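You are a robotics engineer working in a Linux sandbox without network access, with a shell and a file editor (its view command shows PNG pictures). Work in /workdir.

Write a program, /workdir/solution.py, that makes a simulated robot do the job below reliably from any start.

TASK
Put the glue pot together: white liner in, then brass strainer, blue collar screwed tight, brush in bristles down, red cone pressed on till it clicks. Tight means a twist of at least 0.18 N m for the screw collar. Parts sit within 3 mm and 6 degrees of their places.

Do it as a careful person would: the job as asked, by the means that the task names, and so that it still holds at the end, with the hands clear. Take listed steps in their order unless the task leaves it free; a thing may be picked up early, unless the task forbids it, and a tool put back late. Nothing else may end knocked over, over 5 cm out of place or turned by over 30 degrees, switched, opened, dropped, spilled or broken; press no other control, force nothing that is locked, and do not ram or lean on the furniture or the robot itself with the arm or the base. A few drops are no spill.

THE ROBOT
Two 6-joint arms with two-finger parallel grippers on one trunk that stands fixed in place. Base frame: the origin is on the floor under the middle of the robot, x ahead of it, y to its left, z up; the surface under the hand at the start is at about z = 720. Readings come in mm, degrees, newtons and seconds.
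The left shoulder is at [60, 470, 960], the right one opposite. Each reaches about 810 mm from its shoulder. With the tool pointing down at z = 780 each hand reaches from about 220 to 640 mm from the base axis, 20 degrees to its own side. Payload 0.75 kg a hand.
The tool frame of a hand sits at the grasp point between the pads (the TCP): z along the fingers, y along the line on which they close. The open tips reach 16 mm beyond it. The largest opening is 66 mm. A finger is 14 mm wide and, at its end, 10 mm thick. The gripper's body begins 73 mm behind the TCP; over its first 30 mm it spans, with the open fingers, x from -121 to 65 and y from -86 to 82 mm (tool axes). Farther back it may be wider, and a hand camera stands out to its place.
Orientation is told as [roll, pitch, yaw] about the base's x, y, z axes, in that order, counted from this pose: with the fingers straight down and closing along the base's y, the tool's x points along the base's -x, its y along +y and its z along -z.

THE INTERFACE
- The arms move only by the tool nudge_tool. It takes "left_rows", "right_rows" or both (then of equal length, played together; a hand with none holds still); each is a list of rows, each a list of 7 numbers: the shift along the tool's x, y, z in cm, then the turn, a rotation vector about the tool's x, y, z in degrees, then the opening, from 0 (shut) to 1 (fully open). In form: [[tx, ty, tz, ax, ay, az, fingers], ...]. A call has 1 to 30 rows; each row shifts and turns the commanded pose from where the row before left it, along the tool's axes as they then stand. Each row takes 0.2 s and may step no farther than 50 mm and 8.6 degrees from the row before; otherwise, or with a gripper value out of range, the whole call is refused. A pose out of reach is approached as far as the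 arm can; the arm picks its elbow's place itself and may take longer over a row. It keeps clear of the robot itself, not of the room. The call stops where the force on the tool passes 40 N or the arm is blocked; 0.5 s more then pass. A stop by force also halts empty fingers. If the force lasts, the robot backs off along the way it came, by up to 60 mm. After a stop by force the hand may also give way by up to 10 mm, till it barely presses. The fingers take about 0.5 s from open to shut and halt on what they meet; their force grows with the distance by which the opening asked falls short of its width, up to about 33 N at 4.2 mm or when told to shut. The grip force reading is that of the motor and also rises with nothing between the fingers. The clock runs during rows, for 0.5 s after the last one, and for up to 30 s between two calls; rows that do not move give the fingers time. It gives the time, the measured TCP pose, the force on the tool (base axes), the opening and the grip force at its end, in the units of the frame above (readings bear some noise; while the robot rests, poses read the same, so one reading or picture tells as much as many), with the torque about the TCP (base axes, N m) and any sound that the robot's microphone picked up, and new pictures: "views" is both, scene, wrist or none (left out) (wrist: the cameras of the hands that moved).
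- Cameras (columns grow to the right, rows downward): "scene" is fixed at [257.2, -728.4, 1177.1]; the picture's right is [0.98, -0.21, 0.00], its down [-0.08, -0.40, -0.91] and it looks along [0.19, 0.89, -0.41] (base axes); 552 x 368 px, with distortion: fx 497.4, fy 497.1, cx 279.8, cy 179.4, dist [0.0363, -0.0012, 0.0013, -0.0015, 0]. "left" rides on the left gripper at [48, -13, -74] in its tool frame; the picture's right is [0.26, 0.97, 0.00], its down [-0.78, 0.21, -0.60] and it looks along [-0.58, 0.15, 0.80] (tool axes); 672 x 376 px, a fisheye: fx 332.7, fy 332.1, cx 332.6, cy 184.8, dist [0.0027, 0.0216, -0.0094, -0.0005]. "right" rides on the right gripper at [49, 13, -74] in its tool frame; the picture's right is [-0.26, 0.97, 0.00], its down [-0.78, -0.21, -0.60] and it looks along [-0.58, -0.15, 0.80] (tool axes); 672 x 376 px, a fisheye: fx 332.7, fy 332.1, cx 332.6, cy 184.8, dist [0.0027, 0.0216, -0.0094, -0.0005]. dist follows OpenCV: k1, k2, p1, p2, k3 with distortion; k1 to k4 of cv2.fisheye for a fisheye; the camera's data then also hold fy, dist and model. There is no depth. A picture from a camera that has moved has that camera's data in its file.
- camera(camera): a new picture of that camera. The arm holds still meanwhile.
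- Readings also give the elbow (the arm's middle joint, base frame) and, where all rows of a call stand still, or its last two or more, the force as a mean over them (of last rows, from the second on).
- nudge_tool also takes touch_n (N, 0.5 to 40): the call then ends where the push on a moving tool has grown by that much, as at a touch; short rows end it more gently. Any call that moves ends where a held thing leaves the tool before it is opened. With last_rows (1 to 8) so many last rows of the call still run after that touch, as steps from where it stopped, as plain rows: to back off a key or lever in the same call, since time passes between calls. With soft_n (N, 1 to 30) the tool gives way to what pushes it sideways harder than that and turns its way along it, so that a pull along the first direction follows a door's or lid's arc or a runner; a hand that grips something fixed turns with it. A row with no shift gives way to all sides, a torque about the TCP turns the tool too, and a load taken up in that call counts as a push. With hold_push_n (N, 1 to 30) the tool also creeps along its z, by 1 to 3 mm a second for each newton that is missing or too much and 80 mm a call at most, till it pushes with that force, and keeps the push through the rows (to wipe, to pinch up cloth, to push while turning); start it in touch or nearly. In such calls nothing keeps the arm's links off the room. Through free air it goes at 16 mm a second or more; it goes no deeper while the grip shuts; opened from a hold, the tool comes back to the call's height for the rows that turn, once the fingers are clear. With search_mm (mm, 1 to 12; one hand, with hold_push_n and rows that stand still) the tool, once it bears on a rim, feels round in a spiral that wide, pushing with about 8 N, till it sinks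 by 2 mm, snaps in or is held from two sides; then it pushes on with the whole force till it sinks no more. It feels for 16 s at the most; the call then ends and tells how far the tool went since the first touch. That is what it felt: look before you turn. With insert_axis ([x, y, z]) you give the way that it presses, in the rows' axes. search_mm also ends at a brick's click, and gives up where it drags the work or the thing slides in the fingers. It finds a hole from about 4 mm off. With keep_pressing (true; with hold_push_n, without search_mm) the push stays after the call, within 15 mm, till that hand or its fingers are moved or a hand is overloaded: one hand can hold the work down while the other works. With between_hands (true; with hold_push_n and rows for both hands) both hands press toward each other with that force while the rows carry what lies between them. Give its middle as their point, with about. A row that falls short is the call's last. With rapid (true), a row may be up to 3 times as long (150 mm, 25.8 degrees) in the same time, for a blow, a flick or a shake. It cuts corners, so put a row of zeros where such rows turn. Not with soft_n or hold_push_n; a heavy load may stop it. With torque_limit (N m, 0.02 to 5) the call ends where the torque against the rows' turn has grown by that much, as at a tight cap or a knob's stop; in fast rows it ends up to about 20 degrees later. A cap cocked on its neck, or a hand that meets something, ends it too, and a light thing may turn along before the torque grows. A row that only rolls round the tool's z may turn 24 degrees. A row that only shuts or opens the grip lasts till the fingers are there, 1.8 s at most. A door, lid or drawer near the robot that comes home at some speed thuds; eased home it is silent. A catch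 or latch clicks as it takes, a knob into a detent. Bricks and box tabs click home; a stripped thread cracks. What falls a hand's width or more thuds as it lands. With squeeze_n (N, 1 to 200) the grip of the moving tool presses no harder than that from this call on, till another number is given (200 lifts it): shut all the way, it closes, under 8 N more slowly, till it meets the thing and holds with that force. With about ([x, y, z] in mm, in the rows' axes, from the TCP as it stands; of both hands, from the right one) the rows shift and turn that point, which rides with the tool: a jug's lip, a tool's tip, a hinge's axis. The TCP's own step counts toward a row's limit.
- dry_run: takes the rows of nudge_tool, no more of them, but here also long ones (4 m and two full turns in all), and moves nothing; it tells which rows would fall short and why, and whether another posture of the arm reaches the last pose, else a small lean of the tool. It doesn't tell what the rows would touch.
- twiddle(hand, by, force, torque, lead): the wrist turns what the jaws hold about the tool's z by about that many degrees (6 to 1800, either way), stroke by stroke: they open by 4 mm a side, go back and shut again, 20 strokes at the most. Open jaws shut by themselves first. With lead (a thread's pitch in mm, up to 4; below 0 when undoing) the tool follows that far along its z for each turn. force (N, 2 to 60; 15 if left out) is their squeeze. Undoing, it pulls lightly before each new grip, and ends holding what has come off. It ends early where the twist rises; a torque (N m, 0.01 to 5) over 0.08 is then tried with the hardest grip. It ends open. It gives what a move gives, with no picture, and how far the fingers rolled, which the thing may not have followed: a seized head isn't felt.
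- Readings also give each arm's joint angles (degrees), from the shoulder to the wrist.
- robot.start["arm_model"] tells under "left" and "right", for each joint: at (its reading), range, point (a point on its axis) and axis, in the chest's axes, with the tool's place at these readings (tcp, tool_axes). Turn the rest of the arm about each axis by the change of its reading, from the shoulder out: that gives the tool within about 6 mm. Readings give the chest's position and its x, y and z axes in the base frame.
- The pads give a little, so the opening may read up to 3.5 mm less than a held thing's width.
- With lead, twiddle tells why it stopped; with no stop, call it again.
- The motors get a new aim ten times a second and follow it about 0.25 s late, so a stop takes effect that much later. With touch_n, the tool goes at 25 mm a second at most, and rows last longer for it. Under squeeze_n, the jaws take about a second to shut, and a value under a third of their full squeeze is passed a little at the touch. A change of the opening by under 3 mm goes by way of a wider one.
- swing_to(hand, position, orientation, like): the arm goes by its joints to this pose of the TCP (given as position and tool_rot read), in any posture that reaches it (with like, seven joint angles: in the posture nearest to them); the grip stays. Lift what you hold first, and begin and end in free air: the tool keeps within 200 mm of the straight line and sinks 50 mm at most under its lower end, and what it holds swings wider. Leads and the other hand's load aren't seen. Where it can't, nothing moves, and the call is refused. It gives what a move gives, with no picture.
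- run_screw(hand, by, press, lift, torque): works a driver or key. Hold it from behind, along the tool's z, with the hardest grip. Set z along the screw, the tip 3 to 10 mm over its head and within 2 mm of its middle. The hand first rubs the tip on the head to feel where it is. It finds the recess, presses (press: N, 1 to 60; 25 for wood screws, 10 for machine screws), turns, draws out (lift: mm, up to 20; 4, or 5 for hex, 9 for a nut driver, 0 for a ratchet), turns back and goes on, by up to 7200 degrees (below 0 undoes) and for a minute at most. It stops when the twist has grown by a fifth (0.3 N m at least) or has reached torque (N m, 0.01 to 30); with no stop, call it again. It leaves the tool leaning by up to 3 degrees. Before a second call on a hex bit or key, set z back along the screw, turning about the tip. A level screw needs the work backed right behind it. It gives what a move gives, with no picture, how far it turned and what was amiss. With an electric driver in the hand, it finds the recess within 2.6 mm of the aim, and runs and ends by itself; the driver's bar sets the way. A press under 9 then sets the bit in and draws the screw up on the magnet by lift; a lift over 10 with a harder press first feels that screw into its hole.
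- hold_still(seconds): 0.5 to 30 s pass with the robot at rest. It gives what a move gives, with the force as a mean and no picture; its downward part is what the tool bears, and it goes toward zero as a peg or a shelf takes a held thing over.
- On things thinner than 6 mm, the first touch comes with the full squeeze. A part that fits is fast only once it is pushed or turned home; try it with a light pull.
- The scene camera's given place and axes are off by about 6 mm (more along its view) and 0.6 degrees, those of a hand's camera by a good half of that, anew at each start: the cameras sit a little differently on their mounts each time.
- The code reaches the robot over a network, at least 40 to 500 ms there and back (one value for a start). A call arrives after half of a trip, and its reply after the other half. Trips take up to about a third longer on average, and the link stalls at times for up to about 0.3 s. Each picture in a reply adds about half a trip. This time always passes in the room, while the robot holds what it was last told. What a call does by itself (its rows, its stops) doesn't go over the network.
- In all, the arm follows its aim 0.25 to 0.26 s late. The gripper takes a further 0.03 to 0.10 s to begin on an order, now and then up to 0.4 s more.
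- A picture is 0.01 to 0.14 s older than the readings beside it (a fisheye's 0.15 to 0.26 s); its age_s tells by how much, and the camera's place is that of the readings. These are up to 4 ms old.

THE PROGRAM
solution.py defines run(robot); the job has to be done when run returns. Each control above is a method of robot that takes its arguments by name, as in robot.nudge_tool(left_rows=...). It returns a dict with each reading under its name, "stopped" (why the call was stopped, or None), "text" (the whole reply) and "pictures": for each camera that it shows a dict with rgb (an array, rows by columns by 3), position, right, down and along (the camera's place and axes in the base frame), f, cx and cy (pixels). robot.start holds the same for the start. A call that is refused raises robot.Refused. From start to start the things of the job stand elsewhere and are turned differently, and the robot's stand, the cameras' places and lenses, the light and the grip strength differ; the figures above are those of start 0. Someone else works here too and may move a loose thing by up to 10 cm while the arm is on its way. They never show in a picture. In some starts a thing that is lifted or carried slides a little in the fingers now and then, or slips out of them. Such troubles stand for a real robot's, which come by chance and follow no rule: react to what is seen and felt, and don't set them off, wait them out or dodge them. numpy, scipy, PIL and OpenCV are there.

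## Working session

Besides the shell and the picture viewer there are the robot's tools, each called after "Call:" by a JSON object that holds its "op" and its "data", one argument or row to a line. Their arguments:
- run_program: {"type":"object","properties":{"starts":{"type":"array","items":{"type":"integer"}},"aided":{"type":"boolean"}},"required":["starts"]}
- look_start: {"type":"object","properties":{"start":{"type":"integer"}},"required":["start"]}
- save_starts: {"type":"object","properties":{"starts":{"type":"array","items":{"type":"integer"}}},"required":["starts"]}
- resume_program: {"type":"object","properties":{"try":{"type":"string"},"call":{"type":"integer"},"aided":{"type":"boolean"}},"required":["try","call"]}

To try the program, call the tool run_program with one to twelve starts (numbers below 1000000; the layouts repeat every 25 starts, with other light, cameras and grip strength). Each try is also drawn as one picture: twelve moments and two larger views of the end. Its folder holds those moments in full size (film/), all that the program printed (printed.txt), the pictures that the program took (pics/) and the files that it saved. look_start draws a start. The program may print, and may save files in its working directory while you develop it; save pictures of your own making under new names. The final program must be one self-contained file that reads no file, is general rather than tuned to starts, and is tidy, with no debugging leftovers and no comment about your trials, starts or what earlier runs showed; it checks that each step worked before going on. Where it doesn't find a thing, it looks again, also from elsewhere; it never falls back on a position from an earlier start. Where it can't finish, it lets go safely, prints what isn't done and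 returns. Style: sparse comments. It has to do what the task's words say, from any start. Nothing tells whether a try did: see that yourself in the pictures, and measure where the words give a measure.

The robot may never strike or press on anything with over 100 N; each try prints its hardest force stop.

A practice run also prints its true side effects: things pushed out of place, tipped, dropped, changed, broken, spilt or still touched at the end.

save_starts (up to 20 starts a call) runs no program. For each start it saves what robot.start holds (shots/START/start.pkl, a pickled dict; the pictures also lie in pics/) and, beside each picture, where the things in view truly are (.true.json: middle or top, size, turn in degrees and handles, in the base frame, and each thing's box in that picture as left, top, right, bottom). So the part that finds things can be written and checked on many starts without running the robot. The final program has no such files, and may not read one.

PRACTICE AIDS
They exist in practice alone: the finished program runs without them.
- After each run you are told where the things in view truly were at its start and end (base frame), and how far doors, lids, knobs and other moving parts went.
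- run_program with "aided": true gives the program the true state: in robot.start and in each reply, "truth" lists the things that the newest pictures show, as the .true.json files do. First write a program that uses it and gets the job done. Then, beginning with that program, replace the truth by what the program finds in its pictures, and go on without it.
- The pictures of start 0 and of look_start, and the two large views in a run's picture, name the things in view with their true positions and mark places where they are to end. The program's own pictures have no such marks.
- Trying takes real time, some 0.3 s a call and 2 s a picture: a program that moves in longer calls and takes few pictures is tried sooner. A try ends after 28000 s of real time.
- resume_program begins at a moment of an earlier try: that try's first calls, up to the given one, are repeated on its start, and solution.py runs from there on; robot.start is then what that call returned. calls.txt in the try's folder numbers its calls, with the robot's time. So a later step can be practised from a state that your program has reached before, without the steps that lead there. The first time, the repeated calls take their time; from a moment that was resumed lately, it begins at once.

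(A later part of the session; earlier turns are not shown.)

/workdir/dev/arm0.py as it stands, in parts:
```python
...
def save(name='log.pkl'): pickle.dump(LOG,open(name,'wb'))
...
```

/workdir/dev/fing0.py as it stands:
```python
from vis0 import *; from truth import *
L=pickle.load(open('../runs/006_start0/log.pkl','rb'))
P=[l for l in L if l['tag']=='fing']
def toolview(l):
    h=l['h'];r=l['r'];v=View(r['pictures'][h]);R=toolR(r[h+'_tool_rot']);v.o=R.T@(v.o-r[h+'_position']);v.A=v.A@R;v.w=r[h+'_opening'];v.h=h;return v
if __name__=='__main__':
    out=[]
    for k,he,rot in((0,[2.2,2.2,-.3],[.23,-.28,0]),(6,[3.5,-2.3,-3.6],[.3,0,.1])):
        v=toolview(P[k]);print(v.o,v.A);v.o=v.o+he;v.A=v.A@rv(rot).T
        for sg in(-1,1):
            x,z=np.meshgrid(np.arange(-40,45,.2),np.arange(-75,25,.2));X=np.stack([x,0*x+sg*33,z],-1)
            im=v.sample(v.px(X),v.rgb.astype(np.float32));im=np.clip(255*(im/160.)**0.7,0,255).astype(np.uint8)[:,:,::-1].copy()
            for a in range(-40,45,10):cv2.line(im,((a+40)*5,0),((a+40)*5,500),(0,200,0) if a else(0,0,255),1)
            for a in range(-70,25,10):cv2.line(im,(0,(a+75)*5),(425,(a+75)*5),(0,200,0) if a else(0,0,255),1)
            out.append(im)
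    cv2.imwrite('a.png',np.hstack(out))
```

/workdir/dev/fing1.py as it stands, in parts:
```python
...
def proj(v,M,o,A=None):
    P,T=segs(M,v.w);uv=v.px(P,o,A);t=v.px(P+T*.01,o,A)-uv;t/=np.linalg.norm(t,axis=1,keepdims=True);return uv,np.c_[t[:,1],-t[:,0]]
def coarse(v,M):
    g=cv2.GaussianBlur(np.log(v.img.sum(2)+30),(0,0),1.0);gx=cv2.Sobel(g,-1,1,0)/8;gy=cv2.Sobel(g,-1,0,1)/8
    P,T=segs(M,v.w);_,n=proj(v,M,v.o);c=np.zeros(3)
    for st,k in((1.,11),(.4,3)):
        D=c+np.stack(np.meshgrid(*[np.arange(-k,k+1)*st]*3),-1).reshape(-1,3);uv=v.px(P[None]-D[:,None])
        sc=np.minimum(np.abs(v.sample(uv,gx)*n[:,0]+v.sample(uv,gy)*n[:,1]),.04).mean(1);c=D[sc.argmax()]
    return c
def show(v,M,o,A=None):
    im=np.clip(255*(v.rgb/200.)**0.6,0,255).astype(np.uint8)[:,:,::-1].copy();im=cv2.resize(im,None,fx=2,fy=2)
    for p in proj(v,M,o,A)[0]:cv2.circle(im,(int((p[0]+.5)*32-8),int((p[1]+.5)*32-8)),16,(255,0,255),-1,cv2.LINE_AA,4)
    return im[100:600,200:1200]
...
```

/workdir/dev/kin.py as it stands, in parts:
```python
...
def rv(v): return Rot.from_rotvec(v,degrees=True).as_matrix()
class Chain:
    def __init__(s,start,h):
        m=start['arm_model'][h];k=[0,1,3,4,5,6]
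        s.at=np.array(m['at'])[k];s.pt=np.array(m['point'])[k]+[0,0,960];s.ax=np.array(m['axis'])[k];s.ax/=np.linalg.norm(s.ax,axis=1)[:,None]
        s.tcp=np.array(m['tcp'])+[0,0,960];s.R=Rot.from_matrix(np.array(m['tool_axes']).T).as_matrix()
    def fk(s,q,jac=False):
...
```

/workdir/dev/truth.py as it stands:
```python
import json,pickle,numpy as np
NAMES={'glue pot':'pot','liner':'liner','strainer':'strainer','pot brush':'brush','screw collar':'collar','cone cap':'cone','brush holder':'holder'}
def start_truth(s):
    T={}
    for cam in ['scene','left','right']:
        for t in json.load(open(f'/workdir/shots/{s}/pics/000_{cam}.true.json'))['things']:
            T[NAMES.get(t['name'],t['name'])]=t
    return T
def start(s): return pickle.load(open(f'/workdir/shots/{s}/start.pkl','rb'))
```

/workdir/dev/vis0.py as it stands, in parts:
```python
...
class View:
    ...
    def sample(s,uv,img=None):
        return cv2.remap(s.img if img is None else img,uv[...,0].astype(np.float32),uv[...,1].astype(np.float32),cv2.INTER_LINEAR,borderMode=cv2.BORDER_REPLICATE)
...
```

View /workdir/dev/a.png

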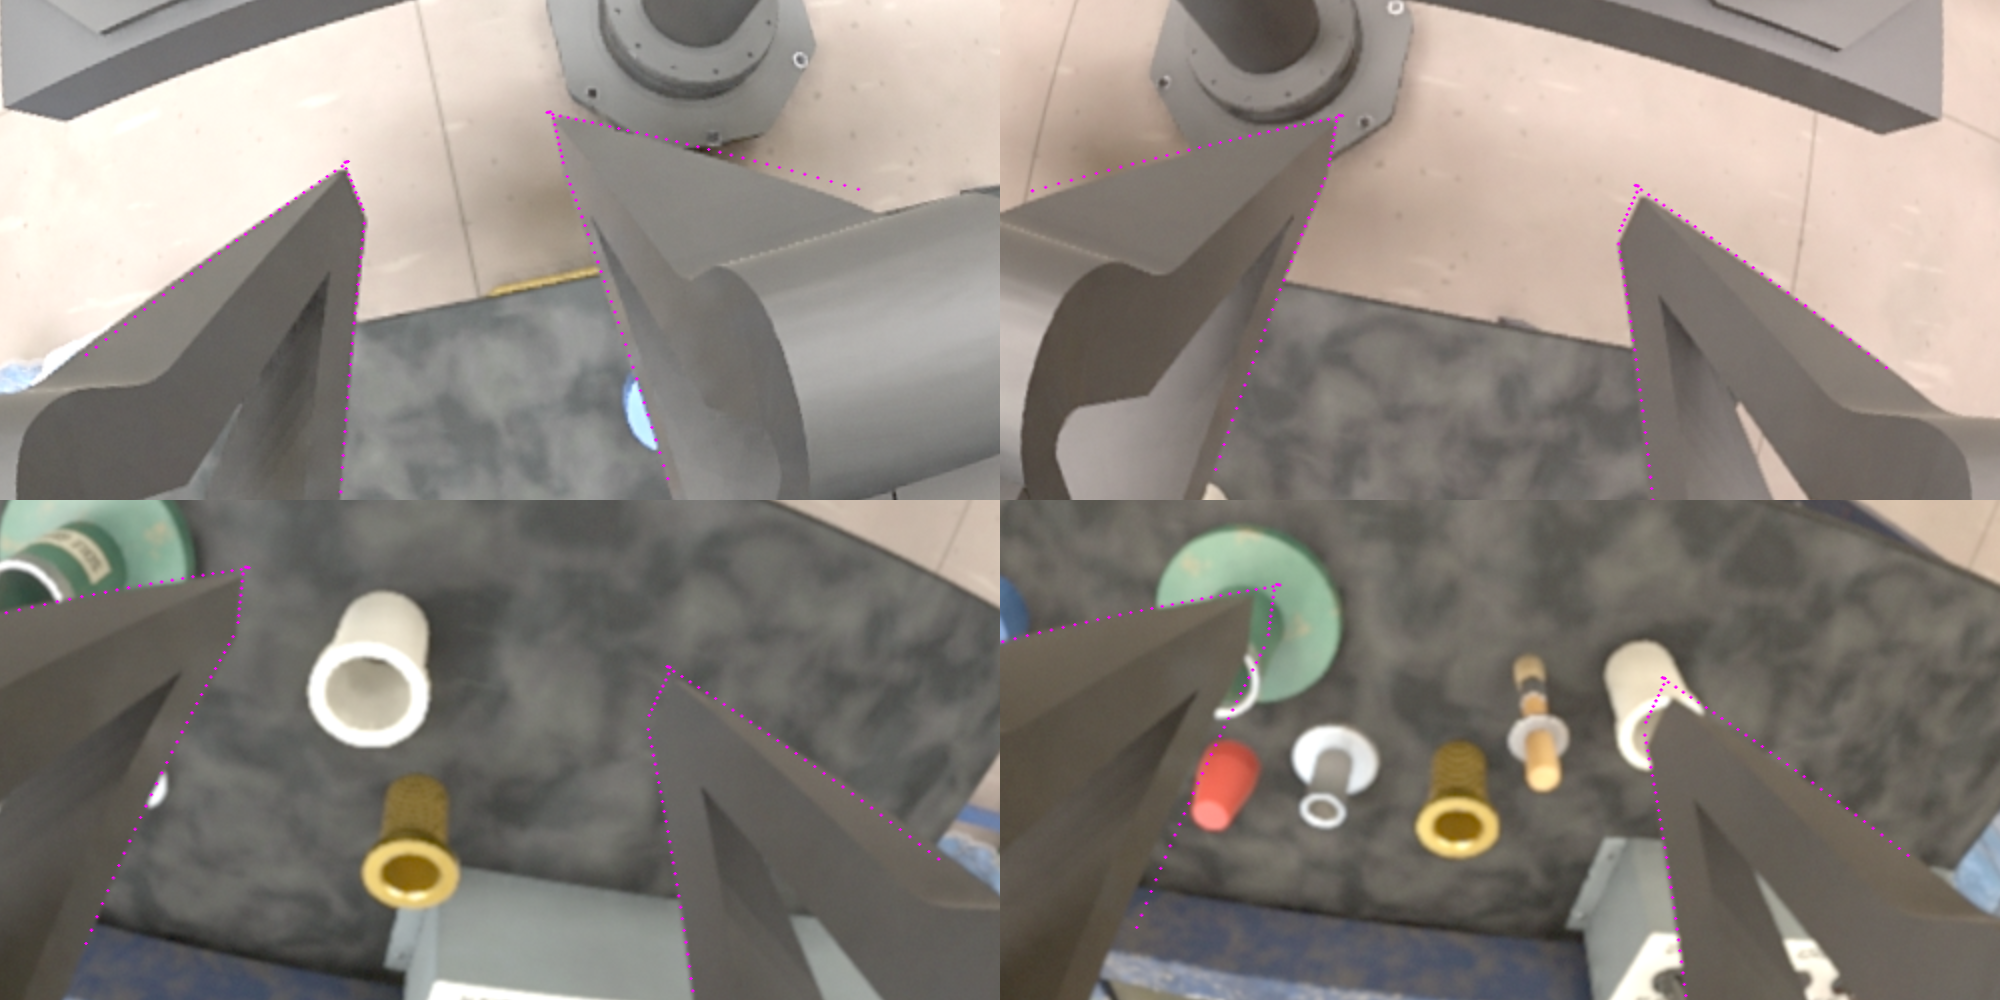

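```bash
cd /workdir/dev; cat > fing2.py <<'E'
from fing1 import *
M0=np.array([[22,12,-25],[8.5,1,16],[8.5,0,16],[-1.5,0,16],[-15,3,-35.]])
def un(x):M=M0.copy();M[0,:2]+=x[:2];M[1,1]+=x[2];M[1:3,0]+=x[3];M[3,0]+=x[7];M[4,:2]+=x[4:6];M[1:4,1]+=x[6];return M
def psearch(v,uv,n,L):
    n=n*np.repeat([1,-1],len(n)//2)[:,None]*SG
    ts=np.arange(-L-1,L+1.01,0.5);t=np.c_[-n[:,1],n[:,0]]
    S=sum(v.sample(uv[:,None]+n[:,None]*ts[None,:,None]+k*t[:,None],v.lg) for k in(-2,-1,0,1,2))/5
    G=S[:,2:]-S[:,:-2];x=ts[1:-1];k=(G[:,1:-1]*np.exp(-.5*(x[1:-1]/L)**2)).argmax(1)+1;I=np.arange(len(k));a,b,c=G[I,k-1],G[I,k],G[I,k+1]
    return uv+n*(x[k]+np.clip(0.25*(a-c)/np.minimum(a-2*b+c,-1e-6),-.5,.5))[:,None],np.maximum(b,0)
def solve(V,grp,x,D,Ls):
  for L in Ls:
    ng=len(D);H=np.zeros((8+6*ng,)*2);b=np.zeros(len(H));med=[]
    for v,g in zip(V,grp):
        pr=lambda x,d:proj(v,un(x),v.o+d[:3],rv(d[3:])@v.A)
        uv,n=pr(x,D[g]);m,s=psearch(v,uv,n,L);res=lambda x,d:((pr(x,d)[0]-m)*n).sum(1);r=res(x,D[g]);J=np.zeros((len(r),len(H)))
        for k in range(8):J[:,k]=(res(x+np.eye(8)[k]*.01,D[g])-r)/.01
        for k in range(6):J[:,8+6*g+k]=(res(x,D[g]+np.eye(6)[k]*.01)-r)/.01
        w=np.minimum(s/15,1)**2/(1+(r/(L/4))**2)*(uv[:,1]<372);H+=J.T@(J*w[:,None]);b+=J.T@(w*r);med.append(np.median(np.abs(r)))
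    pw=np.tile(1/np.array([3.5]*3+[.35]*3)**2,ng);H[8:,8:]+=np.diag(pw);b[8:]+=pw*D.ravel();H+=np.eye(len(H))*1e-3
    e=-np.linalg.solve(H,b);x+=e[:8];D+=e[8:].reshape(-1,6)
  return med
def prep(v): v.lg=np.log(v.img.mean(2)+10)*60;return v
V=[prep(toolview(P[k])) for k in(0,1,2,5,6,7,8,11)];grp=[0]*4+[1]*4
uv,n=proj(V[0],M0,V[0].o);SG=1 if n[10,1]<0 else -1;print(SG)
D=np.array([[2.2,2.2,-.3,0,0,0],[3.5,-2.3,-3.6,0,0,0]]);x=np.zeros(8)
med=solve(V,grp,x,D,(20,15,12,10,8,6,5,4,3,3,2,2));print(un(x),D,np.round(med,2))
for s in range(1,25):
    for h in('left','right'):
        v=prep(toolview(dict(h=h,r=start(s))));V.append(v);grp.append(grp[-1]+1);D=np.vstack([D,np.r_[coarse(v,un(x)),0,0,0]])
med=solve(V,grp,x,D,(5,4,3,3,2,2,2))
print(un(x),np.round(med,2));print(D[:2],D.mean(0),D.std(0),np.abs(D).max(0));np.save('fingM2.npy',un(x));np.save('fingD.npy',D)
ax=np.array([v.A[2] for v in V[8:]]);al=(D[2:,:3]*ax).sum(1);print('along',al.mean(),al.std(),'across',np.sqrt(((D[2:,:3]-al[:,None]*ax)**2).sum(1).mean()/2))
w=np.argsort(med)[-3:];cv2.imwrite('a.png',np.vstack([np.hstack([show(V[k],un(x),V[k].o+D[grp[k],:3],rv(D[grp[k],3:])@V[k].A) for k in r]) for r in((2,w[0]),(w[1],w[2]))]))
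E
python3 fing2.py
```

```text
1
[[ 13.01  19.83 -25.  ]
 [  4.85   1.97  16.  ]
 [  4.85   0.19  16.  ]
 [ -4.99   0.19  16.  ]
 [-22.86   4.87 -35.  ]] [[-0.91  2.15 -2.25  0.11  0.07  0.08]
 [ 0.91 -3.48 -2.32 -0.12  0.1   0.36]] [0.64 0.47 0.37 0.4  0.76 0.55 0.28 0.2 ]
[[ 16.79  19.69 -25.  ]
 [  8.63   1.89  16.  ]
 [  8.63   0.13  16.  ]
 [ -1.2    0.13  16.  ]
 [-18.46   4.67 -35.  ]] [0.45 0.44 0.31 0.43 0.74 0.55 0.34 0.21 0.31 1.7  1.01 0.82 1.82 1.69 1.5  0.4  0.52 2.37 1.76 0.33 2.22 0.72 0.53 1.41 1.61 0.52 1.3  1.31 1.67 1.25 1.2  0.43 0.52 1.02 0.35 0.64 0.72 0.49 0.55
 0.84 0.23 0.57 0.73 0.55 1.57 0.42 1.61 0.94 1.19 1.48 2.04 0.62 0.7  0.75 2.05 0.66]
[[ 2.78  2.01 -2.32  0.04  0.01  0.06]
 [ 4.51 -3.49 -2.17 -0.16  0.07  0.36]] [-0.    0.11 -0.18  0.    0.02 -0.01] [3.21 2.43 3.13 0.1  0.1  0.19] [11.67  5.66  7.76  0.27  0.31  0.5 ]
along 0.027436185249690864 4.076445577176928 across 2.169171566669472
```

View /workdir/dev/a.png

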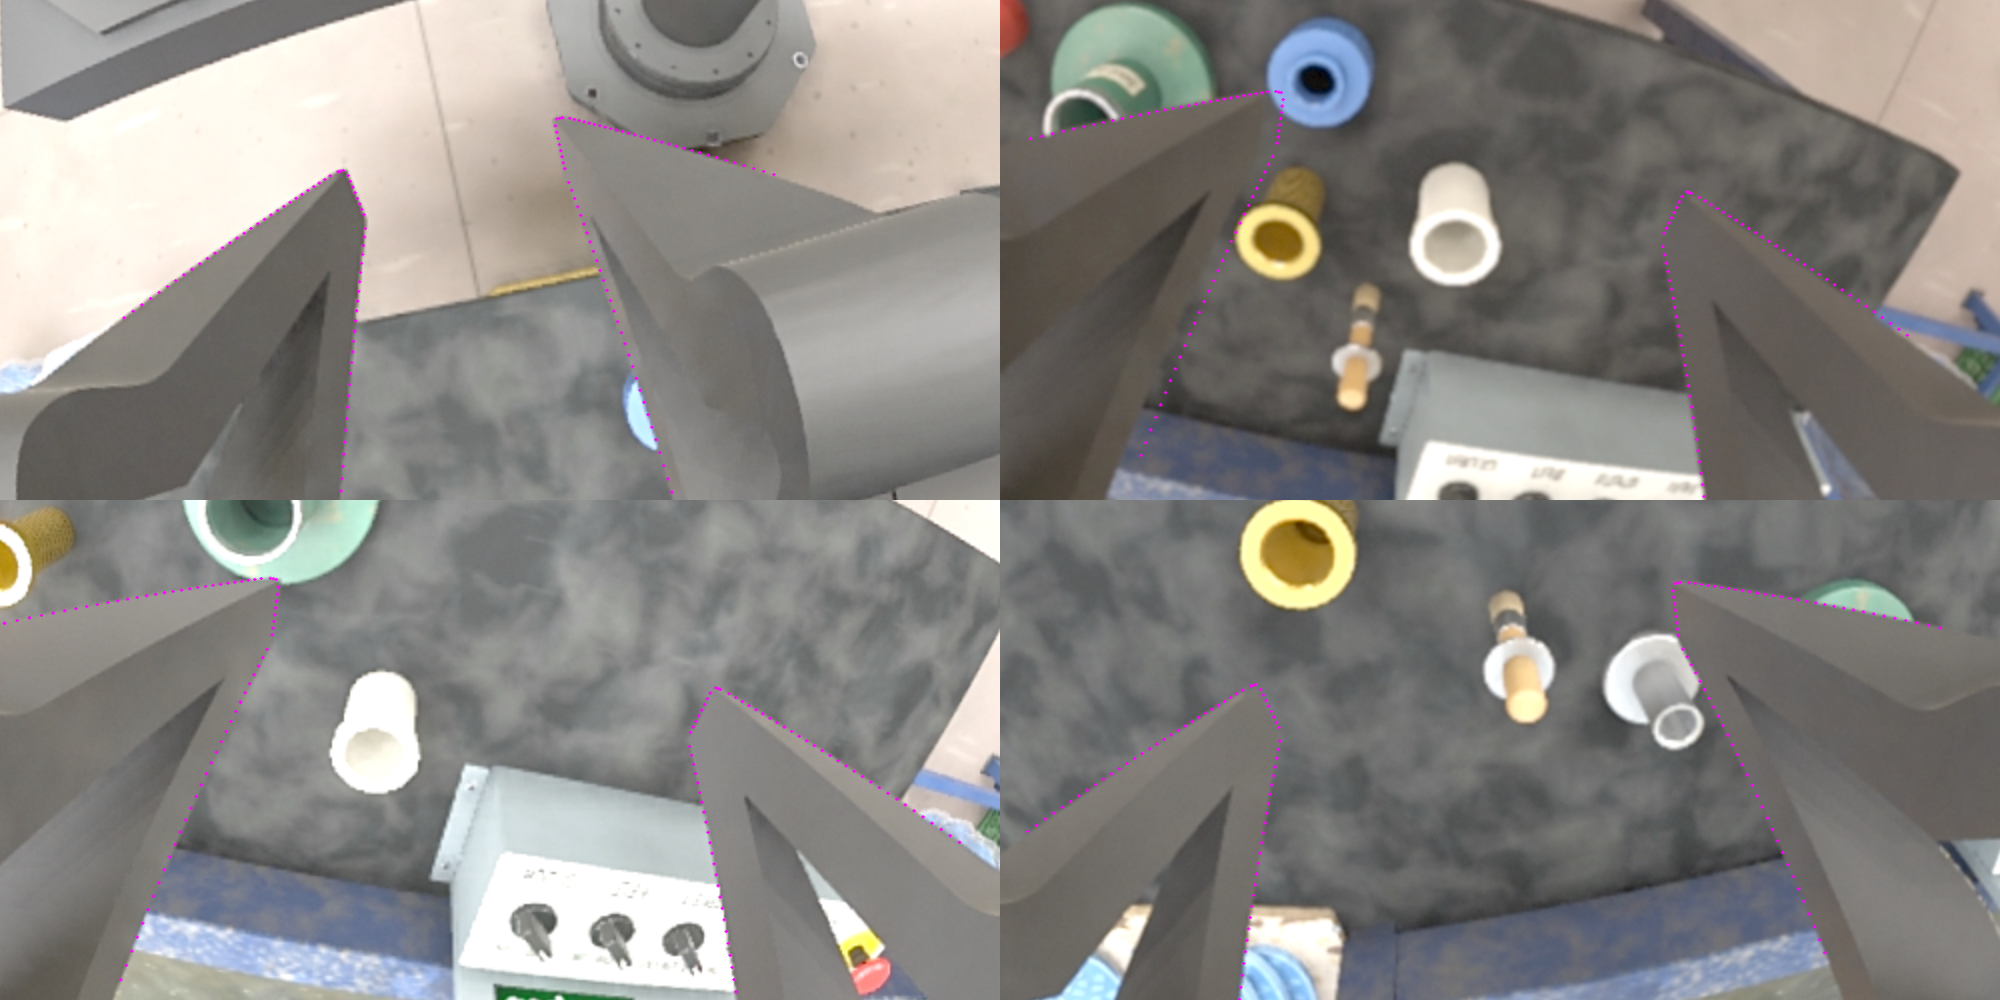

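```bash
mkdir -p /workdir/src; cd /workdir/src; cat > a_geo.py <<'E'
"""Assembles the glue pot: liner, strainer, screw collar, brush and cone cap.

All parts are turned shapes. Their outlines are fitted to the pictures, and one Kalman
filter draws from these fits both the places of the parts and the errors of arms and cameras.
Units: mm, degrees, newtons.
"""
import cv2
import numpy as np
from scipy.spatial import ConvexHull

TABLE = 720.0
RAD = np.pi / 180
UP = np.array([0.0, 0.0, 1.0])
DOWN = np.diag([-1.0, 1.0, -1.0])
HANDS = ("left", "right")


class Trouble(Exception):
    """A step has failed, but may be tried again."""


class GiveUp(Exception):
    """The job cannot be finished."""


def rot(vector):
    return cv2.Rodrigues(np.asarray(vector, float) * RAD)[0]


def rotvec(matrix):
    skew = np.array([matrix[2, 1] - matrix[1, 2], matrix[0, 2] - matrix[2, 0], matrix[1, 0] - matrix[0, 1]]) / 2
    if np.trace(matrix) > 2.99:
        return skew / RAD
    return cv2.Rodrigues(matrix)[0].ravel() / RAD


def squared_up(matrix):
    u, _, vt = np.linalg.svd(np.asarray(matrix, float))
    return u @ vt


def unit(vector):
    return vector / (np.linalg.norm(vector, axis=-1, keepdims=True) + 1e-12)


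def angle(a, b):
    return np.arccos(np.clip(unit(a) @ unit(b), -1, 1)) / RAD


def turn_onto(a, b):
    return rot(unit(np.cross(a, b)) * angle(a, b))


def carried(offset):
    """Maps a small shift and turn at one point to those at a point this far from it."""
    out = np.eye(6)
    out[:3, 3:] = np.cross(np.eye(3), offset).T * RAD
    return out


def turned(matrix):
    return np.kron(np.eye(2), matrix)


def spaced(count):
    return (np.arange(count) + 0.5) / count


class Shape:
    """A turned part. Profile rows: radius, height, whether that circle shows as an edge."""

    def __init__(self, profile, patches):
        table = np.array(profile, float)
        self.r, self.z, self.shows = table[:, 0], table[:, 1], table[:, 2] > 0
        self.radius, self.height = self.r.max(), self.z.max()
        self.patches = np.array(patches, float)

    def hides(self, points, eye):
        """Which of the points (in the part's frame) the part hides from the eye."""
        ray = unit(eye - points)
        (x, y, z), (dx, dy, dz) = points.T[:, :, None], ray.T[:, :, None]
        r0, r1, z0, z1 = self.r[:-1], self.r[1:], self.z[:-1], self.z[1:]
        flat = z0 == z1
        t = (z0[flat] - z) / np.where(np.abs(dz) < 1e-9, 1e-9, dz)
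        r = np.hypot(x + t * dx, y + t * dy)
        hidden = ((t > 0.8) & ((r - r0[flat]) * (r - r1[flat]) < 0)).any(1)
        r0, r1, z0, z1 = r0[~flat], r1[~flat], z0[~flat], z1[~flat]
        slope = (r1 - r0) / (z1 - z0)
        r = r0 + slope * (z - z0) - 0.15 * np.sign(z1 - z0)
        a = dx * dx + dy * dy - (slope * dz) ** 2 + 1e-12
        b = x * dx + y * dy - r * slope * dz
        disc = b * b - a * (x * x + y * y - r * r)
        for sign in (-1, 1):
            t = (sign * np.sqrt(np.abs(disc)) - b) / a
            hidden |= ((disc > 0) & (t > 0.8) & ((z + t * dz - z0) * (z + t * dz - z1) < 0)).any(1)
        return hidden

    def outline(self, eye, step):
        """Points and tangents of the rims and flanks that show from the eye."""
        points, tangents = [], []
        for r, z in zip(self.r[self.shows], self.z[self.shows]):
            phi = 2 * np.pi * spaced(max(12, int(2 * np.pi * r / step)))
            points.append(np.c_[r * np.cos(phi), r * np.sin(phi), np.full(len(phi), z)])
            tangents.append(np.c_[-np.sin(phi), np.cos(phi), np.zeros(len(phi))])
        for r0, r1, z0, z1 in zip(self.r, self.r[1:], self.z, self.z[1:]):
            if z1 - z0 < 4:
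                continue
            ratio = (r0 + (r1 - r0) * (eye[2] - z0) / (z1 - z0)) / (np.hypot(*eye[:2]) + 1e-9)
            if abs(ratio) >= 1:
                continue
            share = spaced(max(1, int(0.8 * (z1 - z0) / step)))[:, None]
            for phi in np.arctan2(eye[1], eye[0]) + np.array([-1, 1]) * np.arccos(ratio):
                low, high = (np.array([r * np.cos(phi), r * np.sin(phi), z]) for r, z in ((r0, z0), (r1, z1)))
                points.append(low + share * (high - low))
                tangents.append(np.tile(unit(high - low), (len(share), 1)))
        points, tangents = np.vstack(points), np.vstack(tangents)
        seen = ~self.hides(points, eye)
        return points[seen], tangents[seen]

    def skin(self, azimuth, grown=0.0):
        """Points on the coloured patches that face the azimuth, or beside the flanks if grown."""
        r, z = self.patches.T
        turns = np.array([-90, 90] if grown else [-55, -25, 0, 25, 55]) * RAD
        phi = np.asarray(azimuth)[..., None] + np.repeat(turns, len(r))
        r, z = np.tile(r + grown, len(turns)), np.tile(z, len(turns))
        return np.stack([r * np.cos(phi), r * np.sin(phi), z + 0 * phi], -1)


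SHAPES = {
    "pot": Shape([(0, 0, 0), (58.5, 0, 1), (58.5, 12.6, 1), (25.8, 12.6, 1), (26, 67.2, 1), (26, 77, 1),
                  (22.7, 77, 1), (22.7, 10, 0), (0, 10, 0)],
                 [(54, 12.6), (46, 12.6), (36, 12.6), (26, 22), (26, 60)]),
    "liner": Shape([(0, 0, 0), (22.2, 2, 1), (22.2, 60.5, 0), (25.4, 60.5, 1), (25.4, 70.4, 1), (19, 70.4, 1),
                    (19, 3, 0), (0, 3, 0)],
                   [(22, 10), (22, 25), (22, 40), (25, 65), (22, 70.4)]),
    "strainer": Shape([(0, 0, 0), (18.5, 2, 1), (18.5, 61.4, 0), (24.8, 61.4, 1), (24.8, 69.4, 1),
                       (16.8, 69.4, 1), (16.8, 3, 0), (0, 3, 0)],
                      [(18, 10), (18, 25), (18, 40), (24.5, 65), (21, 69.4)]),
    "collar": Shape([(0, 0, 0), (29.6, 0, 1), (29.6, 29.7, 1), (17.3, 29.7, 1), (17.3, 38.5, 0), (16.3, 39.6, 1),
                     (12.1, 39.6, 1), (12.1, 26, 0), (0, 26, 0)],
                    [(29, 7), (29, 20), (26, 29.7), (21, 29.7), (15, 39.6)]),
    "brush": Shape([(0, 0, 0), (8.6, 2.5, 1), (8.6, 21, 0), (7.6, 21, 0), (7.6, 40, 0), (6.7, 40, 0), (6.7, 78.5, 0),
                    (15.4, 78.5, 0), (15.4, 80.5, 1), (7.9, 80.5, 1), (7.9, 110.5, 0), (6.5, 113.5, 1), (0, 113.5, 0)],
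                   [(8, 10), (6.5, 50), (7.5, 92), (7.5, 104), (3, 113.5)]),
    "cone": Shape([(0, 0, 0), (21, 0, 1), (21, 16, 0), (12.4, 56, 1), (0, 56, 0)],
                  [(21, 7), (20, 20), (17, 34), (14, 48), (6, 56)]),
    "holder": Shape([(0, 0, 0), (29.6, 0, 0), (29.6, 6.2, 1), (13.3, 6.2, 1), (13.3, 57.6, 1), (11.2, 57.6, 1),
                     (11.2, 6, 0), (0, 6, 0)],
                    [(27, 6.2), (23, 6.2), (18, 6.2), (13, 25), (13, 45)]),
}

# A finger in the tool frame, y counted from its pad: the edges seen by the hand camera, and its solids.
FINGER_EDGE = np.array([[16.8, 19.7, -25], [8.6, 1.9, 16], [8.6, 0.1, 16], [-1.2, 0.1, 16], [-18.5, 4.7, -35]])
FINGER_BLADE = np.array([[9.4, -0.4, 16.8], [9.4, 2.6, 16.8], [-2, -0.4, 16.8], [-2, 2.6, 16.8],
                         [25, 5, -55], [24, 34, -55], [-26, 6, -55], [-26, 34, -55]])
FINGER_KNUCKLE = np.array([[x, y, z] for x, z in ((20, -36), (31, -47), (33, -62), (20, -75), (0, -55))
                           for y in (4, 37)])
FINGER_PLANES = [ConvexHull(solid).equations for solid in (FINGER_BLADE, FINGER_KNUCKLE)]


def fingers_hide(points, eye, opening):
    """Which of the points (in the tool frame) the fingers hide from the eye."""
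    hidden = np.zeros(len(points), bool)
    for side in (-1, 1):
        start, end = (p * [1, side, 1] - [0, opening / 2, 0] for p in (points, eye))
        for planes in FINGER_PLANES:
            height = start @ planes[:, :3].T + planes[:, 3]
            rate = (end - start) @ planes[:, :3].T
            crossing = -height / np.where(np.abs(rate) < 1e-9, 1e-9, rate)
            enters = np.where(rate < 0, crossing, 0).max(1)
            leaves = np.where(rate >= 0, crossing, 1).min(1)
            hidden |= np.maximum(enters, 0) < leaves
    return hidden


class Chain:
    """The six joints of one arm."""
    USED = [0, 1, 3, 4, 5, 6]

    def __init__(self, model, chest):
        self.rest = np.array(model["at"])[self.USED]
        self.points = np.array(model["point"])[self.USED] + chest
        self.axes = unit(np.array(model["axis"])[self.USED])
        self.limits = np.array(model["range"])[self.USED]
        self.tcp = np.array(model["tcp"]) + chest
        self.frame = squared_up(np.array(model["tool_axes"]).T)
        self.shoulder = self.points[1]
        self.tool_length = np.linalg.norm(self.tcp - self.points[4])
        self.span = np.linalg.norm(np.diff(self.points[[1, 2, 4]], axis=0), axis=1).sum()

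    def forward(self, q):
        """The tool's position and axes, and how each joint shifts and turns them."""
        turn, shift, axes, points = np.eye(3), np.zeros(3), [], []
        for axis, point, change in zip(self.axes, self.points, q - self.rest):
            axes.append(turn @ axis)
            points.append(turn @ point + shift)
            step = rot(axis * change)
            shift = shift + turn @ (point - step @ point)
            turn = turn @ step
        position, axes = turn @ self.tcp + shift, np.array(axes)
        return position, turn @ self.frame, np.vstack([np.cross(axes, position - points).T * RAD, axes.T])

    def inverse(self, position, frame, q):
        """Joint angles near q for the pose, and by how much they miss it."""
        q = np.array(q, float)
        for _ in range(40):
            at, axes, jacobian = self.forward(q)
            miss = np.r_[position - at, rotvec(frame @ axes.T)]
            if np.abs(miss).max() < 2e-3:
                break
            step = np.linalg.solve(jacobian.T @ jacobian + 1e-3 * np.eye(6), jacobian.T @ miss)
            q += step * min(1, 15 / np.abs(step).max())
        return q, np.abs(miss).max()

    def weight_moments(self, q):
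        position, frame, jacobian = self.forward(q)
        return -(carried(frame @ [0, 0, -110]) @ jacobian)[2] / RAD / 300


E
cat > b_see.py <<'E'
def tool_frame(angles):
    roll, pitch, yaw = angles
    return rot([0, 0, yaw]) @ rot([0, pitch, 0]) @ rot([roll, 0, 0]) @ DOWN


def ramp(value, low, high):
    return np.clip((value - low) / (high - low), 0, 1)


class View:
    """One picture, with the best known place of its camera."""

    def __init__(self, camera, picture):
        self.camera = camera
        self.eye = np.array(picture["position"], float)
        self.axes = squared_up(np.array([picture["right"], picture["down"], picture["along"]]).T)
        self.focal = np.array([picture["f"], picture.get("fy", picture["f"])])
        self.centre = np.array([picture["cx"], picture["cy"]])
        self.dist = np.array(picture.get("dist", np.zeros(5)), float)
        self.fisheye = picture.get("model") == "fisheye"
        self.image = cv2.GaussianBlur(np.asarray(picture["rgb"], np.float32), (0, 0), 0.7)
        self.size = np.array(self.image.shape[1::-1])
        soft = np.sqrt(cv2.GaussianBlur(self.image, (0, 0), 1.3) + 4)
        self.slopes = [cv2.Sobel(soft, -1, *order) / 8 for order in ((1, 0), (0, 1))]
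        self.hand = None
        self.tints = {}

    def pixels(self, points):
        x, y, z = np.moveaxis((points - self.eye) @ self.axes, -1, 0)
        k = self.dist
        if self.fisheye:
            r = np.hypot(x, y) + 1e-9
            t = np.minimum(np.arctan2(r, z), 1.45)
            s = t * t
            gain = t * (1 + s * (k[0] + s * (k[1] + s * (k[2] + s * k[3])))) / r
            return np.stack([x * gain, y * gain], -1) * self.focal + self.centre
        x, y = (np.clip(v / np.maximum(z, 1), -1.5, 1.5) for v in (x, y))
        s = x * x + y * y
        gain = 1 + s * (k[0] + s * (k[1] + s * k[4]))
        return np.stack([x * gain + 2 * k[2] * x * y + k[3] * (s + 2 * x * x),
                         y * gain + 2 * k[3] * x * y + k[2] * (s + 2 * y * y)], -1) * self.focal + self.centre

    def inside(self, pixels, margin=3):
        return ((pixels > margin) & (pixels < self.size - 1 - margin)).all(-1)

    @staticmethod
    def sample(image, pixels):
        return cv2.remap(image, pixels.astype(np.float32), None, cv2.INTER_LINEAR, borderMode=cv2.BORDER_REPLICATE)

    def normals(self, points, tangents):
        pixels = self.pixels(points)
        along = unit(self.pixels(points + 0.05 * tangents) - pixels)
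        return pixels, np.c_[along[:, 1], -along[:, 0]]

    def pull(self, points, normals):
        """How far each point's image moves along its normal per mm of x, y and z."""
        pixels = self.pixels(points)
        return np.stack([((self.pixels(points + 0.05 * e) - pixels) * normals).sum(1) / 0.05 for e in np.eye(3)], 1)

    def profiles(self, pixels, normals, reach, image):
        steps = np.arange(-reach - 1, reach + 1.01, 0.5)
        line = pixels[:, None] + normals[:, None] * steps[:, None]
        along = np.c_[-normals[:, 1], normals[:, 0]][:, None]
        values = sum(self.sample(image, line + k * along) for k in (-1.5, 0, 1.5)) / 3
        return steps[1:-1], values[:, 2:] - values[:, :-2], values[:, 1:-1]

    @staticmethod
    def peaks(steps, strength, reach):
        inner = strength[:, 1:-1]
        score = (inner >= strength[:, 2:]) * (inner >= strength[:, :-2]) * np.minimum(inner, 20 + 0.15 * inner)
        score = score * np.exp(-0.5 * (steps[1:-1] / (0.6 * reach)) ** 2)
        rows, best = np.arange(len(score)), score.argmax(1) + 1
        a, b, c = (strength[rows, best + k] for k in (-1, 0, 1))
        found = score.max(1) > 0
        return steps[best] + found * 0.25 * (a - c) / np.minimum(a - 2 * b + c, -1e-6), b * found, (rows, best)

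    def edges(self, pixels, normals, reach):
        """Offset to the nearest edge along each normal, its clearness, and its signed contrast."""
        steps, change, level = self.profiles(pixels, normals, reach, self.image)
        offset, strength, at = self.peaks(steps, np.linalg.norm(change, axis=2), reach)
        clear = ramp(strength / np.sqrt(level[at].mean(1) + 10), 0.35, 1.0)
        return offset, clear, np.tanh(change[at].mean(1) / 25)

    def behind_fingers(self, points):
        if self.hand is None:
            return np.zeros(len(points), bool)
        position, frame, opening = self.hand
        return fingers_hide((points - position) @ frame, (self.eye - position) @ frame, opening)

    def tint(self, name):
        """How well each pixel matches the colour of the part."""
        if not self.tints:
            self.tints = colour_maps(self.image, self.table_colour())
        return self.tints[name]

    def table_colour(self):
        grid = np.stack(np.meshgrid(np.arange(380, 600, 10), np.arange(-250, 260, 10), [TABLE]), -1).reshape(-1, 3)
        pixels = self.pixels(grid)
        pixels = pixels[self.inside(pixels) & ~self.behind_fingers(grid)]
        colours = self.sample(self.image, pixels[None])[0] if len(pixels) > 40 else self.image[::6, ::6].reshape(-1, 3)
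        colours = colours + 3
        grey = colours.max(1) < 1.45 * colours.min(1)
        colours = colours[grey] if grey.sum() > 20 else colours
        return np.median(colours[colours.sum(1) <= np.percentile(colours.sum(1), 70)], axis=0)


def colour_maps(image, table):
    balanced = (image + 3) * (table.mean() / table).astype(np.float32)
    hue, saturation, value = np.moveaxis(cv2.cvtColor(balanced, cv2.COLOR_RGB2HSV), -1, 0)
    bright = value / table.mean()

    def near(centre, width):
        return ramp(np.abs((hue - centre + 180) % 360 - 180), 1.5 * width, width)

    maps = {
        "pot": near(150, 30) * ramp(saturation, 0.12, 0.24),
        "liner": ramp(saturation, 0.32, 0.22) * ramp(bright, 1.8, 2.5),
        "strainer": near(44, 12) * ramp(saturation, 0.35, 0.55),
        "collar": near(217, 14) * ramp(saturation, 0.3, 0.45),
        "brush": near(32, 11) * ramp(saturation, 0.2, 0.33) * ramp(bright, 0.9, 1.3),
        "cone": near(1, 12) * ramp(saturation, 0.3, 0.45),
        "holder": ramp(saturation, 0.25, 0.15) * ramp(bright, 1.2, 1.8),
    }
    return {name: value.astype(np.float32) for name, value in maps.items()}


class Sighting:
    """The pose of one part as fitted to one picture. Others are the (shape, base, frame) that may hide it."""

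    def __init__(self, view, name, base, frame, others):
        self.view, self.name, self.shape, self.others = view, name, SHAPES[name], others
        self.base, self.frame = np.array(base, float), frame
        self.count, self.match, self.colour = 0, 0.0, 0.0
        self.information, self.gradient = np.zeros((6, 6)), np.zeros(6)

    def showing(self, points):
        view = self.view
        seen = view.inside(view.pixels(points)) & ~view.behind_fingers(points)
        for shape, base, frame in self.others:
            seen &= ~shape.hides((points - base) @ frame, (view.eye - base) @ frame)
        return seen

    def outline(self):
        eye = (self.view.eye - self.base) @ self.frame
        step = 3 * np.linalg.norm(eye - [0, 0, self.shape.height / 2]) / self.view.focal[0]
        points, tangents = self.shape.outline(eye, step)
        points, tangents = points @ self.frame.T + self.base, tangents @ self.frame.T
        seen = self.showing(points)
        return points[seen], tangents[seen]

    def skin(self):
        eye = (self.view.eye - self.base) @ self.frame
        points = self.shape.skin(np.arctan2(eye[1], eye[0]))
        points = points[~self.shape.hides(points + 1.5 * unit(eye - points), eye)] @ self.frame.T + self.base
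        return points[self.showing(points)]

    def slide(self, directions, reach):
        """Shifts the part within the two directions to where edges and colour agree best."""
        view, (points, tangents), skin = self.view, self.outline(), self.skin()
        if len(points) < 12:
            return
        keep = slice(None, None, 1 + len(points) // 120)
        points, normals = points[keep], view.normals(points[keep], tangents[keep])[1]
        step = 1.8 * np.linalg.norm(points.mean(0) - view.eye) / view.focal[0]
        span = np.arange(-min(int(reach / step) + 1, 20), min(int(reach / step) + 1, 20) + 1) * step
        shifts = np.stack(np.meshgrid(span, span), -1).reshape(-1, 2) @ directions
        pixels = view.pixels(points + shifts[:, None])
        slope = sum(view.sample(view.slopes[k], pixels) * normals[:, k, None] for k in (0, 1))
        score = (np.minimum(np.linalg.norm(slope, axis=2), 0.6) * view.inside(pixels)).mean(1) / 0.6
        if len(skin):
            score += 0.3 * view.sample(view.tint(self.name), view.pixels(skin + shifts[:, None])).mean(1)
        self.base = self.base + shifts[(score - 0.03 * np.linalg.norm(shifts, axis=1) / reach).argmax()]

    def fit(self, spread, reaches=(5, 4, 3, 2, 2)):
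        """Draws the outline onto the edges; spread is the covariance of shift and turn."""
        view, moved, glow = self.view, np.zeros(7), 0.0
        prior = np.zeros((7, 7))
        prior[:6, :6], prior[6, 6] = np.linalg.inv(spread), 1 / 0.25 ** 2
        for reach in reaches:
            points, tangents = self.outline()
            self.count = len(points)
            if self.count < 12:
                self.match = 0.0
                return self
            pixels, normals = view.normals(points, tangents)
            offset, clear, contrast = view.edges(pixels, normals, reach)
            pull = view.pull(points, normals)
            jacobian = np.c_[pull, np.cross(points - self.base, pull) * RAD, -contrast]
            miss, step = offset + glow * contrast, np.zeros(7)
            for _ in range(4):
                weight = clear / (1 + ((miss - jacobian @ step) / (reach / 4)) ** 2)
                normal, target = jacobian.T @ (jacobian * weight[:, None]), jacobian.T @ (weight * miss)
                step = np.linalg.solve(normal + prior, target - prior @ moved)
            moved += step
            self.base, self.frame, glow = self.base + step[:3], rot(step[3:6]) @ self.frame, moved[6]
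        self.match = float((clear * ramp(np.abs(miss - jacobian @ step), 1.2, 0.6)).mean())
        skin = self.skin()
        self.colour = float(view.sample(view.tint(self.name), view.pixels(skin)[None]).mean()) if len(skin) > 3 else 0.5
        target = target - normal @ step
        share = normal[:6, 6] / (normal[6, 6] + prior[6, 6])
        self.information = normal[:6, :6] - np.outer(share, normal[6, :6])
        self.gradient = target[:6] - share * (target[6] - prior[6, 6] * glow)
        return self


def candidates(view, name, height, count=3):
    """Places on the table where the colours suit the part standing upright."""
    shape, step = SHAPES[name], 5
    xs, ys = np.arange(220, 780, step), np.arange(-480, 520, step)
    places = np.stack(np.meshgrid(xs, ys, [height], indexing="ij"), -1).reshape(-1, 3)
    usable = np.flatnonzero(view.inside(view.pixels(places + [0, 0, shape.height / 2]), -15))
    if not len(usable):
        return []
    towards = view.eye - places[usable]
    azimuth, tint = np.arctan2(towards[:, 1], towards[:, 0]), cv2.GaussianBlur(view.tint(name), (0, 0), 1.5)
    on, beside = (view.pixels(places[usable, None] + shape.skin(azimuth, grown)) for grown in (0, 14))
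    score = np.zeros(len(places), np.float32)
    score[usable] = ((view.sample(tint, on) * view.inside(on, 0)).mean(1)
                     - (0.3 if name == "pot" else 0.8) * view.sample(tint, beside).mean(1))
    score, found = score.reshape(len(xs), len(ys)), []
    while len(found) < count and score.max() > 0.2:
        i, j = np.unravel_index(score.argmax(), score.shape)
        found.append(np.array([xs[i], ys[j], height], float))
        score[np.hypot(xs[:, None] - xs[i], ys - ys[j]) < 35] = 0
    return found


def finger_outline(opening):
    points, tangents = [], []
    for side in (-1, 1):
        corners = FINGER_EDGE * [1, side, 1] + [0, side * opening / 2, 0]
        for start, end, count in zip(corners, corners[1:], (30, 2, 10, 30)):
            points.append(start + spaced(count)[:, None] * (end - start))
            tangents.append(np.tile(-side * unit(end - start), (count, 1)))
    return np.vstack(points), np.vstack(tangents)


def camera_shift(views, opening):
    """How far a hand camera sits from its nominal place, judged by the fingers in views placed in the tool frame."""
    view, (points, tangents) = views[0], finger_outline(opening)
    normals = view.normals(points, tangents)[1]
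    greys = [np.log(v.image.mean(2) + 10) * 60 for v in views]
    slopes = [[cv2.Sobel(cv2.GaussianBlur(g, (0, 0), 1.2), -1, *order) / 8 for order in ((1, 0), (0, 1))]
              for g in greys]
    shift = np.zeros(3)
    for step, counts in ((0.8, (11, 11, 20)), (0.3, (4, 4, 8))):
        grid = np.stack(np.meshgrid(*[np.arange(-n, n + 1) * step for n in counts]), -1).reshape(-1, 3)
        shifts = shift + grid @ view.axes.T
        pixels = view.pixels(points - shifts[:, None])
        across = [sum(view.sample(pair[k], pixels) * normals[:, k] for k in (0, 1)) for pair in slopes]
        score = sum(np.minimum(np.maximum(a, -0.5 * a), 3).mean(1) for a in across)
        shift = shifts[score.argmax()]
    for reach in (3, 2, 2):
        pixels, normals = view.normals(points - shift, tangents)
        pull, normal, target = -view.pull(points - shift, normals), np.eye(3), np.zeros(3)
        for grey in greys:
            steps, change, _ = view.profiles(pixels, normals, reach, grey)
            offset, strength, _ = view.peaks(steps, np.abs(change), reach)
            weight = ramp(strength, 1, 8) / (1 + (offset / (reach / 3)) ** 2) * view.inside(pixels)
            normal, target = normal + pull.T @ (pull * weight[:, None]), target + pull.T @ (weight * offset)
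        shift = shift + np.linalg.solve(normal, target)
    return shift


E
cd ../dev; cat > lib.py <<'E'
import sys,glob,pickle,types
src=''.join(open(f).read() for f in sorted(glob.glob('/workdir/src/[a-y]_*.py')))
exec(compile(src,'core','exec'))
from truth import *
np.set_printoptions(suppress=True,precision=2,linewidth=200)
def paint(im,v,pts,col=(255,0,255),s=2):
    for p in v.pixels(pts):cv2.circle(im,(int((p[0]+.5)*s*16-8),int((p[1]+.5)*s*16-8)),12,col,-1,cv2.LINE_AA,4)
def big(v,s=2):return cv2.resize(np.clip(255*(v.image/255)**.75,0,255).astype(np.uint8)[:,:,::-1],None,fx=s,fy=s,interpolation=cv2.INTER_CUBIC)
E
cat > t1.py <<'E'
from lib import *
import time
D=np.load('fingD.npy');rows=[]
for s in range(25):
    st=start(s);T=start_truth(s);line=[]
    for cam in('scene','left','right'):
        v=View(cam,st['pictures'][cam]);t0=time.time()
        if cam!='scene':
            p=np.array(st[cam+'_position']);R=tool_frame(st[cam+'_tool_rot']);tv=View(cam,st['pictures'][cam]);tv.eye=(tv.eye-p)@R;tv.axes=R.T@tv.axes
            sh=camera_shift([tv],66);v.eye=v.eye+R@sh;v.hand=(p,R,66)
            if s and np.abs(sh-D[2*s+(cam=='right'),:3]).max()>1:print('shift',s,cam,sh,D[2*s+(cam=='right'),:3])
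        for n in SHAPES:
            for c in candidates(v,n,TABLE):
                g=Sighting(v,n,c,np.eye(3),[]);g.slide(np.eye(3)[:2],16);g.fit(np.diag(np.array([10,10,10,3,3,1.])**2))
                e=np.linalg.norm(g.base[:2]-T[n]['centre'][:2]) if n in T else -1
                rows.append((s,cam,n,e,g.count,g.match,g.colour,g.base[2]-TABLE,angle(g.frame[:,2],UP),*g.base[:2]))
pickle.dump(rows,open('rows.pkl','wb'));print(time.time()-t0)
for n in SHAPES:
  for cams in(('scene',),('left','right')):
    R=[r for r in rows if r[2]==n and r[1] in cams];good={}
    for r in R:
        if 0<=r[3]<(25 if cams[0]=='scene' else 45) and r[5]>good.get(r[:2],(0,)*6)[5]:good[r[:2]]=r
    bad=sorted([r for r in R if r[3]>50],key=lambda r:-r[5])[:4];g=np.array([r[5:7] for r in good.values()])
    print(n,cams[0],len(good),'match pct',np.percentile(g[:,0],[0,10,50,90]),'col',np.percentile(g[:,1],[0,10,50]),'bad',[(r[0],r[4],round(r[5],2),round(r[6],2),int(r[9]),int(r[10])) for r in bad])
E
time python3 t1.py
```

```text
shift 1 right [-3.93  0.04  0.85] [-4.23  0.19 -1.32]
shift 2 left [-4.7   4.76  8.49] [-1.7   1.78  1.44]
shift 3 left [0.58 2.53 3.53] [ 3.34 -0.62 -6.58]
shift 4 right [ 0.96 -0.75 -5.39] [ 1.19 -0.82 -4.32]
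shift 5 left [-4.46  0.1   3.17] [-4.43  0.17  4.65]
shift 5 right [-5.44  1.39  9.16] [-0.63 -0.81 -1.8 ]
shift 6 left [ 5.08 -1.58 -7.35] [ 5.2  -1.13 -5.9 ]
shift 6 right [-0.16  2.39  6.71] [1.16 4.13 1.52]
shift 7 right [-0.65 -2.57  4.63] [ 2.18  0.02 -1.16]
shift 9 left [11.81 -1.78 -7.87] [11.67 -1.72 -6.82]
shift 9 right [1.81 0.44 6.51] [ 3.67  2.92 -1.41]
shift 10 left [-4.69  2.33  4.05] [-4.75  1.96  1.74]
shift 10 right [-1.96 -1.54  6.81] [ 0.28  1.24 -0.99]
shift 11 right [ 3.73  0.69 -8.42] [ 0.87 -1.89 -1.24]
shift 13 right [ 2.33 -1.35 -8.25] [ 0.49 -3.18 -0.9 ]
shift 14 left [-3.7   4.17  5.65] [-0.65  1.64 -0.5 ]
shift 19 left [-4.47 -0.93 14.82] [ 1.91 -1.56 -4.32]
shift 21 right [-2.66 -6.59  6.72] [-0.39 -3.65 -2.13]
shift 24 left [ 1.11 -1.5   2.08] [ 2.32 -3.14 -2.16]
3.962486505508423
pot scene 25 match pct [0.76 0.81 0.89 0.93] col [0.47 0.78 0.92] bad [(3, 211, 0.29, 0.34, 400, 163), (14, 193, 0.28, 0.84, 324, 126)]
pot left 43 match pct [0.08 0.51 0.77 0.9 ] col [0.23 0.77 0.93] bad [(14, 212, 0.31, 0.57, 774, 426), (14, 220, 0.31, 0.67, 771, 390), (6, 91, 0.3, 0.45, 446, 121), (14, 189, 0.29, 0.5, 773, 467)]
liner scene 23 match pct [0.37 0.77 0.92 0.98] col [0.68 0.81 0.95] bad [(5, 84, 0.69, 0.99, 302, 274), (23, 77, 0.6, 1.0, 293, 194), (6, 70, 0.47, 0.81, 566, 527), (15, 80, 0.45, 0.96, 369, 129)]
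liner left 37 match pct [0.18 0.58 0.87 0.94] col [0.78 0.98 1.  ] bad [(17, 15, 0.68, 1.0, 557, 234), (9, 92, 0.44, 0.75, 780, -225), (15, 96, 0.44, 0.78, 726, -269), (21, 92, 0.42, 0.96, 742, 270)]
strainer scene 24 match pct [0.69 0.73 0.83 0.89] col [0.68 0.81 0.95] bad [(9, 88, 0.45, 0.64, 261, -19), (14, 90, 0.39, 0.7, 457, 187), (3, 83, 0.38, 0.51, 250, 202), (24, 98, 0.38, 0.89, 238, 287)]
strainer left 37 match pct [0.26 0.77 0.85 0.89] col [0.5  0.73 1.  ] bad [(14, 12, 0.64, 0.98, 507, 196), (9, 106, 0.42, 1.0, 372, -105), (9, 122, 0.42, 1.0, 353, -148), (19, 124, 0.38, 1.0, 369, -43)]
collar scene 24 match pct [0.79 0.85 0.91 0.95] col [0.27 0.89 1.  ] bad [(7, 76, 0.61, 0.82, 699, -257), (2, 75, 0.58, 0.76, 716, -308), (5, 79, 0.58, 0.71, 231, 337), (11, 67, 0.55, 0.83, 736, -473)]
collar left 42 match pct [0.11 0.57 0.89 0.94] col [0.83 0.97 1.  ] bad [(13, 53, 0.61, 0.91, 744, -453), (7, 107, 0.52, 0.74, 745, -159), (13, 96, 0.52, 0.94, 774, -279), (1, 19, 0.49, 1.0, 576, -118)]
brush scene 22 match pct [0.74 0.79 0.93 0.96] col [0.8  0.8  0.98] bad [(3, 60, 0.6, 0.02, 313, 498), (9, 83, 0.54, 0.32, 383, -295), (13, 62, 0.54, 0.68, 510, 75), (10, 74, 0.53, 0.84, 552, -13)]
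brush left 29 match pct [0.28 0.74 0.87 0.94] col [0.13 0.77 0.99] bad [(11, 85, 0.51, 0.95, 431, 37), (22, 80, 0.48, 1.0, 465, 300), (9, 75, 0.47, 0.95, 338, -139), (14, 84, 0.47, 0.6, 476, 132)]
cone scene 25 match pct [0.75 0.86 1.   1.  ] col [0.57 0.67 1.  ] bad []
cone left 40 match pct [0.26 0.97 1.   1.  ] col [0.35 0.99 1.  ] bad [(11, 31, 0.59, 1.0, 501, -305), (9, 20, 0.44, 0.67, 606, -48), (21, 41, 0.38, 0.33, 483, 58), (7, 34, 0.34, 0.22, 406, -61)]
holder scene 8 match pct [0.79 0.82 0.86 0.92] col [0.76 0.8  0.83] bad [(9, 81, 0.6, 0.8, 600, 233), (12, 63, 0.56, 0.97, 501, 162), (23, 66, 0.53, 0.96, 282, 226), (13, 67, 0.52, 0.75, 422, 265)]
holder left 17 match pct [0.72 0.79 0.87 0.96] col [0.84 0.85 0.92] bad [(7, 19, 0.64, 1.0, 550, 300), (12, 51, 0.59, 1.0, 789, 483), (17, 32, 0.53, 1.0, 554, 230), (0, 81, 0.51, 0.86, 775, -322)]
real	3m33.099s
user	2m11.383s
sys	1m25.928s
```

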